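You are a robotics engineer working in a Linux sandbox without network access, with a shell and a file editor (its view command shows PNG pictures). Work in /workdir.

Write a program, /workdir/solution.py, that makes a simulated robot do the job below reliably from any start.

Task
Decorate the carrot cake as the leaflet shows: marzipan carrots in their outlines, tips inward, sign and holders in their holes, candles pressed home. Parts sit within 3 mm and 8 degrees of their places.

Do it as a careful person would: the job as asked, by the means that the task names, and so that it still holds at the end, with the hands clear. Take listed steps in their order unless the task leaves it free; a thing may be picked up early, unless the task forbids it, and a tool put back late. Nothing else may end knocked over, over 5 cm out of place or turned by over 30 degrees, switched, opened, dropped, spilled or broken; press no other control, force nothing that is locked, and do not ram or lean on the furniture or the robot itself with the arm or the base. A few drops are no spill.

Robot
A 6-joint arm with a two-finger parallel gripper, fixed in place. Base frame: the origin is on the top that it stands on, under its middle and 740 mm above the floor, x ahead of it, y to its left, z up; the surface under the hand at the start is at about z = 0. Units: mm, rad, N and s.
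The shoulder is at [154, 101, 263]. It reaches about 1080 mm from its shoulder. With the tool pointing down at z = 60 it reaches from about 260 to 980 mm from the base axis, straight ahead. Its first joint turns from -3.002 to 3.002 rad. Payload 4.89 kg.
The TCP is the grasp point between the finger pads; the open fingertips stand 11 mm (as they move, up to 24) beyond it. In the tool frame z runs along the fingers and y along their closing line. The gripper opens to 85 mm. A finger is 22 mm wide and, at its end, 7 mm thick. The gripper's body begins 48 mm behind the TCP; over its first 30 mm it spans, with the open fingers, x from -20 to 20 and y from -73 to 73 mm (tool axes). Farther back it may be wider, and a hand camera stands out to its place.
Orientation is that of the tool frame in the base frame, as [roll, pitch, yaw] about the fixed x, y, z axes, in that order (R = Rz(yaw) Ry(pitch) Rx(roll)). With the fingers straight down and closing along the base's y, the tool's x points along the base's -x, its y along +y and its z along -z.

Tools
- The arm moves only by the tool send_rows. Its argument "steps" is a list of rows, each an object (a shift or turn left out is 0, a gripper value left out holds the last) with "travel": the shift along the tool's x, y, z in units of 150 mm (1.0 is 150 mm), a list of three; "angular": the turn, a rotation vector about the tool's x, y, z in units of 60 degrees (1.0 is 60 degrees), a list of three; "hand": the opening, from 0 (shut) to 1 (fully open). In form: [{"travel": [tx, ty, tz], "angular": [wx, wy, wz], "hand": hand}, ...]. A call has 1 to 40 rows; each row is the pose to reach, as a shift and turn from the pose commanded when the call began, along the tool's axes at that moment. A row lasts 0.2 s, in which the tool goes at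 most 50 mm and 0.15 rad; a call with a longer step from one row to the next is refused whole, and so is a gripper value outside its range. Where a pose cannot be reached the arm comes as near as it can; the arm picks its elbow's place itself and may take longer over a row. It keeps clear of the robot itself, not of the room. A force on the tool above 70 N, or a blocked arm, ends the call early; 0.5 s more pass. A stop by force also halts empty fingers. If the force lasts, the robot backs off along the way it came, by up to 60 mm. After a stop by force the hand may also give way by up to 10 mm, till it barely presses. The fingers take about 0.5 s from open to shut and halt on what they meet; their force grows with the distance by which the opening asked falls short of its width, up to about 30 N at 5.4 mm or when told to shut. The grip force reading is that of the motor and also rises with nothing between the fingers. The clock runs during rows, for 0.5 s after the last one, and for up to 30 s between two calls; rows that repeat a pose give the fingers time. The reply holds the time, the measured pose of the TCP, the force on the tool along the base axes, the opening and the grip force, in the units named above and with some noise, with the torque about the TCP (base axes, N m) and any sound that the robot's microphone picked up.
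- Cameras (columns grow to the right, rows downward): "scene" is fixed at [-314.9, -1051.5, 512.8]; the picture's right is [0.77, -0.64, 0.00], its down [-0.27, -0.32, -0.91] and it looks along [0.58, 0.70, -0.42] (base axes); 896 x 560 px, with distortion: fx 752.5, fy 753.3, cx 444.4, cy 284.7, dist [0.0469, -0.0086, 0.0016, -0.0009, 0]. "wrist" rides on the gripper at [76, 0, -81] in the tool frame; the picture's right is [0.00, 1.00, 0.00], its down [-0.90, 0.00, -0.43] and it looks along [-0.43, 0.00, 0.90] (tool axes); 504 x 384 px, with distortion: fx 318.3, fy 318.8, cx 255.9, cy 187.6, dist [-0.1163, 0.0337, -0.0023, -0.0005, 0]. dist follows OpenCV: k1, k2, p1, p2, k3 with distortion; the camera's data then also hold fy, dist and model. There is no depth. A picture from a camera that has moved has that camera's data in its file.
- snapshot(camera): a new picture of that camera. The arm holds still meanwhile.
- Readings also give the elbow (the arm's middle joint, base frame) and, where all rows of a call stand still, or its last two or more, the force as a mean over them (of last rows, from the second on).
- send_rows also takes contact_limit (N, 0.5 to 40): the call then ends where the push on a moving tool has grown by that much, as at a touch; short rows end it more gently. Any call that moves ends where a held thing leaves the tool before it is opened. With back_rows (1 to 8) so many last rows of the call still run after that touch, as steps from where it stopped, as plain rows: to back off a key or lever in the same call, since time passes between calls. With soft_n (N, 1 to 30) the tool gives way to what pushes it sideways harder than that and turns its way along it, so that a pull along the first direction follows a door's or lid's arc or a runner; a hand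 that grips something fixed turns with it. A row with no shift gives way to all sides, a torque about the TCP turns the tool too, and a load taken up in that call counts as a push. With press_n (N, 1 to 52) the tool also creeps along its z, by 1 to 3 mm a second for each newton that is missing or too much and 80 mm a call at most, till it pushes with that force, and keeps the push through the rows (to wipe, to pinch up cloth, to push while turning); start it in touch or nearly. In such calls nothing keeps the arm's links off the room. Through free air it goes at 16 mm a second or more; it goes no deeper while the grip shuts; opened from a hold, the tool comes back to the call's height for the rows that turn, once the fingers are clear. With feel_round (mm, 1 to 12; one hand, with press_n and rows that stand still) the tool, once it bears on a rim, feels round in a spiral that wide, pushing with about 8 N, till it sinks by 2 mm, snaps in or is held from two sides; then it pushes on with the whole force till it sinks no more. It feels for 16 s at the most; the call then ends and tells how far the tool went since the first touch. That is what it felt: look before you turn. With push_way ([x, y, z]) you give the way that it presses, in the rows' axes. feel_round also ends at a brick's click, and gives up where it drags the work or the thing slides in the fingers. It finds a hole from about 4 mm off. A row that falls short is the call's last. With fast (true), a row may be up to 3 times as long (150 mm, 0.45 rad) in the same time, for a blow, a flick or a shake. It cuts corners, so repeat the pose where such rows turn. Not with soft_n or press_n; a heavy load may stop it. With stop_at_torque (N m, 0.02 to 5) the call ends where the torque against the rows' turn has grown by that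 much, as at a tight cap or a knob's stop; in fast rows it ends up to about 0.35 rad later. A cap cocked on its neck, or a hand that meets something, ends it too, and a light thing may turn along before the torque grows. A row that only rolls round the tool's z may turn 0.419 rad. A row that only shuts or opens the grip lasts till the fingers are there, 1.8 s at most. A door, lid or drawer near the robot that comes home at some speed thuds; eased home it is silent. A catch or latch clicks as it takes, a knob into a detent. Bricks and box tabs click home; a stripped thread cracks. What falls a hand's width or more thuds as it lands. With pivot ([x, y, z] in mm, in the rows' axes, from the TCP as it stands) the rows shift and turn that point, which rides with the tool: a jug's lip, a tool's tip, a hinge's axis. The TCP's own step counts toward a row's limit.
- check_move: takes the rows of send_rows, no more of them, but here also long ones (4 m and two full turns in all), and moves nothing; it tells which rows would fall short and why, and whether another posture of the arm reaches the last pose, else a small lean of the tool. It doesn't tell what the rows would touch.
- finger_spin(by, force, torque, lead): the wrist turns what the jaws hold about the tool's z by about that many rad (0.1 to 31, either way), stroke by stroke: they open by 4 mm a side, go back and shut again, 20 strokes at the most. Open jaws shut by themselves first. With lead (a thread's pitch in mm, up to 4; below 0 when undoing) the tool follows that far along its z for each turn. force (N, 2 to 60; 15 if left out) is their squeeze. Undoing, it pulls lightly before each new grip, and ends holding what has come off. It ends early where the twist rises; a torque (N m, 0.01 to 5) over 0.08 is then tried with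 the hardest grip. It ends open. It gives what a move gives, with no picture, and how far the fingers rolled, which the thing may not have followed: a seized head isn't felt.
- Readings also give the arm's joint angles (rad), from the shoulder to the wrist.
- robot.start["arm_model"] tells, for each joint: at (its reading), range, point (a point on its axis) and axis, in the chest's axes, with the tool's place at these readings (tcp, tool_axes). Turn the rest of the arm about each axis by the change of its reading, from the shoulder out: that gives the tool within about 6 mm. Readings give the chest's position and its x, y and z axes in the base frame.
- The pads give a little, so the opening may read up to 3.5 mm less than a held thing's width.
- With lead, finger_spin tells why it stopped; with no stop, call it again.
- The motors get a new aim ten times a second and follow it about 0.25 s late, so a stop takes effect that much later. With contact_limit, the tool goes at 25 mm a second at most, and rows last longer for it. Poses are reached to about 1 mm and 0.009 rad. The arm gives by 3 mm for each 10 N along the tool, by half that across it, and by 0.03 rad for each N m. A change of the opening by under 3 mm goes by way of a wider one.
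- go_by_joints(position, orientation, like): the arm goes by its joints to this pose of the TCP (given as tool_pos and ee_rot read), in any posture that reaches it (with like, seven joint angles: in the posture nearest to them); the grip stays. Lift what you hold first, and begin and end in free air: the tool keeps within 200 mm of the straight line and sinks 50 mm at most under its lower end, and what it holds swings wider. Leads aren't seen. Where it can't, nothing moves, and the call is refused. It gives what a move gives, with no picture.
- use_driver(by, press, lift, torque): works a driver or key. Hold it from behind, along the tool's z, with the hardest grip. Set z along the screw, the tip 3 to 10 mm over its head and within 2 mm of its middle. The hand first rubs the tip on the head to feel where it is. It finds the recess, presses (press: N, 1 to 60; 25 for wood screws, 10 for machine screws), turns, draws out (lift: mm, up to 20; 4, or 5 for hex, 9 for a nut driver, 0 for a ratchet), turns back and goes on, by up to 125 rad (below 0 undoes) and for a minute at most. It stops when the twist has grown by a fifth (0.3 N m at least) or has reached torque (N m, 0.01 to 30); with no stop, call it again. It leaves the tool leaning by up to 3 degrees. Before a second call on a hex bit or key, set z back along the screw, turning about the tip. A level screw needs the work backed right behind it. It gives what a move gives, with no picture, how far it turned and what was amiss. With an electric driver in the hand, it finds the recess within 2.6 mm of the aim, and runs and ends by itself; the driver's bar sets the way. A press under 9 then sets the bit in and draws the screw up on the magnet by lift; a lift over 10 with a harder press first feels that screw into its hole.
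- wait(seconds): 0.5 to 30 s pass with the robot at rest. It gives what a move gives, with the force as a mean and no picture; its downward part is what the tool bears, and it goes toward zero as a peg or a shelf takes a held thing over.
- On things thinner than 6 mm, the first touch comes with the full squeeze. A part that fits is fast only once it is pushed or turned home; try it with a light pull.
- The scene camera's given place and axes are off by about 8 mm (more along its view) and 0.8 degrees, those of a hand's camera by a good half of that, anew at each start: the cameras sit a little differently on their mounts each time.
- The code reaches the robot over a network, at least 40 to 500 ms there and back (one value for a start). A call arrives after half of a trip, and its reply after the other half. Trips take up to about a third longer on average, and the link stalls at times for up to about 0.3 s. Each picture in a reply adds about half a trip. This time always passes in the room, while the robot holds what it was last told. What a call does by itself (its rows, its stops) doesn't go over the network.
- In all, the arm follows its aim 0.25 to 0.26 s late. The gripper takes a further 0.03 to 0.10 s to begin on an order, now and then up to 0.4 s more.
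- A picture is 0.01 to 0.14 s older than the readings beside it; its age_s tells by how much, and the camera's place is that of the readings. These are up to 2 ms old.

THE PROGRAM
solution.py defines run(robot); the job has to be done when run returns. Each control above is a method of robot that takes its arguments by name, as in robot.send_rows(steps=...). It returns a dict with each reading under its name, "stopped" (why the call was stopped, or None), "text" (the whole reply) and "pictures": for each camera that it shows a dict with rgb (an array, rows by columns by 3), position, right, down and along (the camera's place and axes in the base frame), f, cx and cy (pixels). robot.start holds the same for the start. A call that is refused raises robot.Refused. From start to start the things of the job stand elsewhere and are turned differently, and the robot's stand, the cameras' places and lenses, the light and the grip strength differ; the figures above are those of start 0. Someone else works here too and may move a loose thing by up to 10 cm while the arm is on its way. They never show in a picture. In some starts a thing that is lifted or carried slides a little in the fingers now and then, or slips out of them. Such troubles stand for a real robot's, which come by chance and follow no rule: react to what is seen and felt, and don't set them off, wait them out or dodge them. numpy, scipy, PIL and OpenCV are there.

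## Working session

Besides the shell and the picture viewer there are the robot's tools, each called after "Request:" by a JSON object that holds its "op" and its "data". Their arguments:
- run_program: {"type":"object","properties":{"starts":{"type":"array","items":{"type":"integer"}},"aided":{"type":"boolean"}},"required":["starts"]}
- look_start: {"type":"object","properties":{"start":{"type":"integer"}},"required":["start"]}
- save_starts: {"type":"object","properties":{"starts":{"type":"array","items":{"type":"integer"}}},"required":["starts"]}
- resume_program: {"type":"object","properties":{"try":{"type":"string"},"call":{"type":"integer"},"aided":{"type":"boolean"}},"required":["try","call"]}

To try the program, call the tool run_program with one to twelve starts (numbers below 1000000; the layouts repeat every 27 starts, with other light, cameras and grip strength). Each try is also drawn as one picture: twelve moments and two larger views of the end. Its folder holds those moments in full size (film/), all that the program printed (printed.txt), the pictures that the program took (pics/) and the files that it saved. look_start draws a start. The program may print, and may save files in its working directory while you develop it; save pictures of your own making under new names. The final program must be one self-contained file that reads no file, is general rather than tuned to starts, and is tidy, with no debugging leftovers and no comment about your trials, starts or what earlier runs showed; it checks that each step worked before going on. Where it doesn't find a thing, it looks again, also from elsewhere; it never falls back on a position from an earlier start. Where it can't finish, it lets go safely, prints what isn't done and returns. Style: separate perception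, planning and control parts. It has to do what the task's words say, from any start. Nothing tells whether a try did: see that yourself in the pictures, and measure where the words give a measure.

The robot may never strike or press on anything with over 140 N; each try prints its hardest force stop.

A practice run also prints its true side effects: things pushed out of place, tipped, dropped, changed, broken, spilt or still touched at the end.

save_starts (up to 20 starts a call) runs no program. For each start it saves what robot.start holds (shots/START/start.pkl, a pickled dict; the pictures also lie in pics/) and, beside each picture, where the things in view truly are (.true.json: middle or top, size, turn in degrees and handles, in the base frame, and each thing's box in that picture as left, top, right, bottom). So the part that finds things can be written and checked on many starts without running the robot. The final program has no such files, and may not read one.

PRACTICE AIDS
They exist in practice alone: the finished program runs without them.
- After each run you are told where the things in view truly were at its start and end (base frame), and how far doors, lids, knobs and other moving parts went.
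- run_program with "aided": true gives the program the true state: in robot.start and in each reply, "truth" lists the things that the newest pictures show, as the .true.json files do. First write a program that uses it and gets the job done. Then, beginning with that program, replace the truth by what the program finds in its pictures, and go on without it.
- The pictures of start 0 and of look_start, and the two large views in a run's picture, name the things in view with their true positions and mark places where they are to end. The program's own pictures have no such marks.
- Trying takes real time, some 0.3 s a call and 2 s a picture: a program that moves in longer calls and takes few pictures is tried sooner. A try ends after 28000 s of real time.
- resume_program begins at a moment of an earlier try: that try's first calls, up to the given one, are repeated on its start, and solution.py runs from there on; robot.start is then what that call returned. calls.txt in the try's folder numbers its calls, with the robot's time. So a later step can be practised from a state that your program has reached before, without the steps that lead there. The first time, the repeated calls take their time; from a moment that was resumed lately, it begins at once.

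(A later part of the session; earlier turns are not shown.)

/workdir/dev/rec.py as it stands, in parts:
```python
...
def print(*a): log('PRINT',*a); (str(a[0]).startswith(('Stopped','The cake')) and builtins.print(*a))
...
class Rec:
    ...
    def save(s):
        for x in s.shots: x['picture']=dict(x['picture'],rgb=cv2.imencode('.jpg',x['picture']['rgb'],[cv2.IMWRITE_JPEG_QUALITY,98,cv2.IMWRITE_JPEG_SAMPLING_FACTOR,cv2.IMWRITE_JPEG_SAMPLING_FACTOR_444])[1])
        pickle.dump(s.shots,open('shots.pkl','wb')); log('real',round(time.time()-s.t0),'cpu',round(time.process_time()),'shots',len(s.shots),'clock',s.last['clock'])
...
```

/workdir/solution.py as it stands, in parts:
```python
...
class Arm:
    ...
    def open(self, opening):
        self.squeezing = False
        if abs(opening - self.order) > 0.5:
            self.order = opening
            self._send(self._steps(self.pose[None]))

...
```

```bash
cd /workdir && cmp solution.py runs/045_start2031/solution.py && echo same_file; cd runs/045_start2031 && python3 - <<'E'
import glob,os
from PIL import Image,ImageDraw
snaps=[l.split() for l in open('calls.txt') if 'snapshot' in l]
pics=sorted(p for p in glob.glob('pics/*') if p.endswith(('.png','.jpg')))
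print(len(snaps),len(pics),pics[:5],pics[-3:])
rest=[p for p in pics if not os.path.basename(p).startswith('000')]
sel=[(s,p) for s,p in zip(snaps,rest) if 427<=float(s[1])<=480]
print(sel)
W=Image.new('RGB',(504*4,384*2))
for i,(s,p) in enumerate(sel[:8]):
    im=Image.open(p).convert('RGB').resize((504,384));ImageDraw.Draw(im).text((4,4),f'{s[1]} s {p}',fill='red');W.paste(im,(504*(i%4),384*(i//4)))
W.save('/tmp/check2031.png')
E
```

```text
same_file
161 163 ['pics/000_scene.png', 'pics/000_wrist.png', 'pics/004_wrist.png', 'pics/007_wrist.png', 'pics/011_wrist.png'] ['pics/940_wrist.png', 'pics/951_wrist.png', 'pics/954_wrist.png']
[(['291', '428.1', 's', 'snapshot'], 'pics/329_wrist.png'), (['294', '430.9', 's', 'snapshot'], 'pics/332_wrist.png'), (['311', '458.5', 's', 'snapshot'], 'pics/350_wrist.png'), (['314', '463.1', 's', 'snapshot'], 'pics/353_wrist.png'), (['317', '466.6', 's', 'snapshot'], 'pics/357_wrist.png'), (['321', '474.7', 's', 'snapshot'], 'pics/361_wrist.png'), (['326', '479.1', 's', 'snapshot'], 'pics/366_wrist.png')]
```

View /tmp/check2031.png

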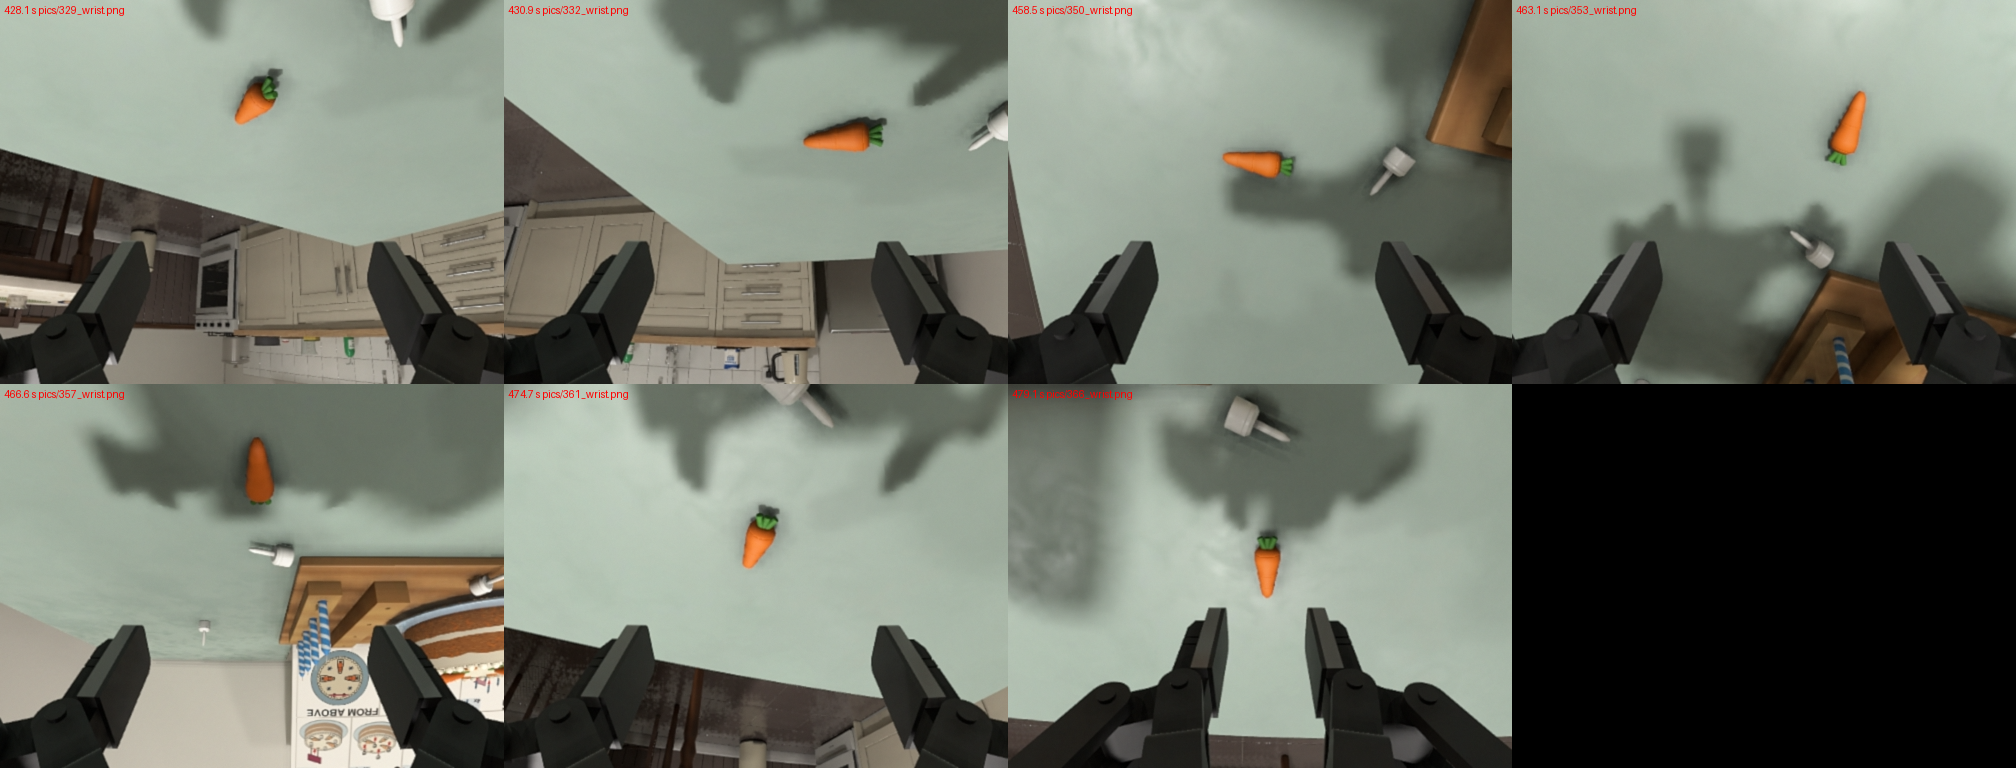

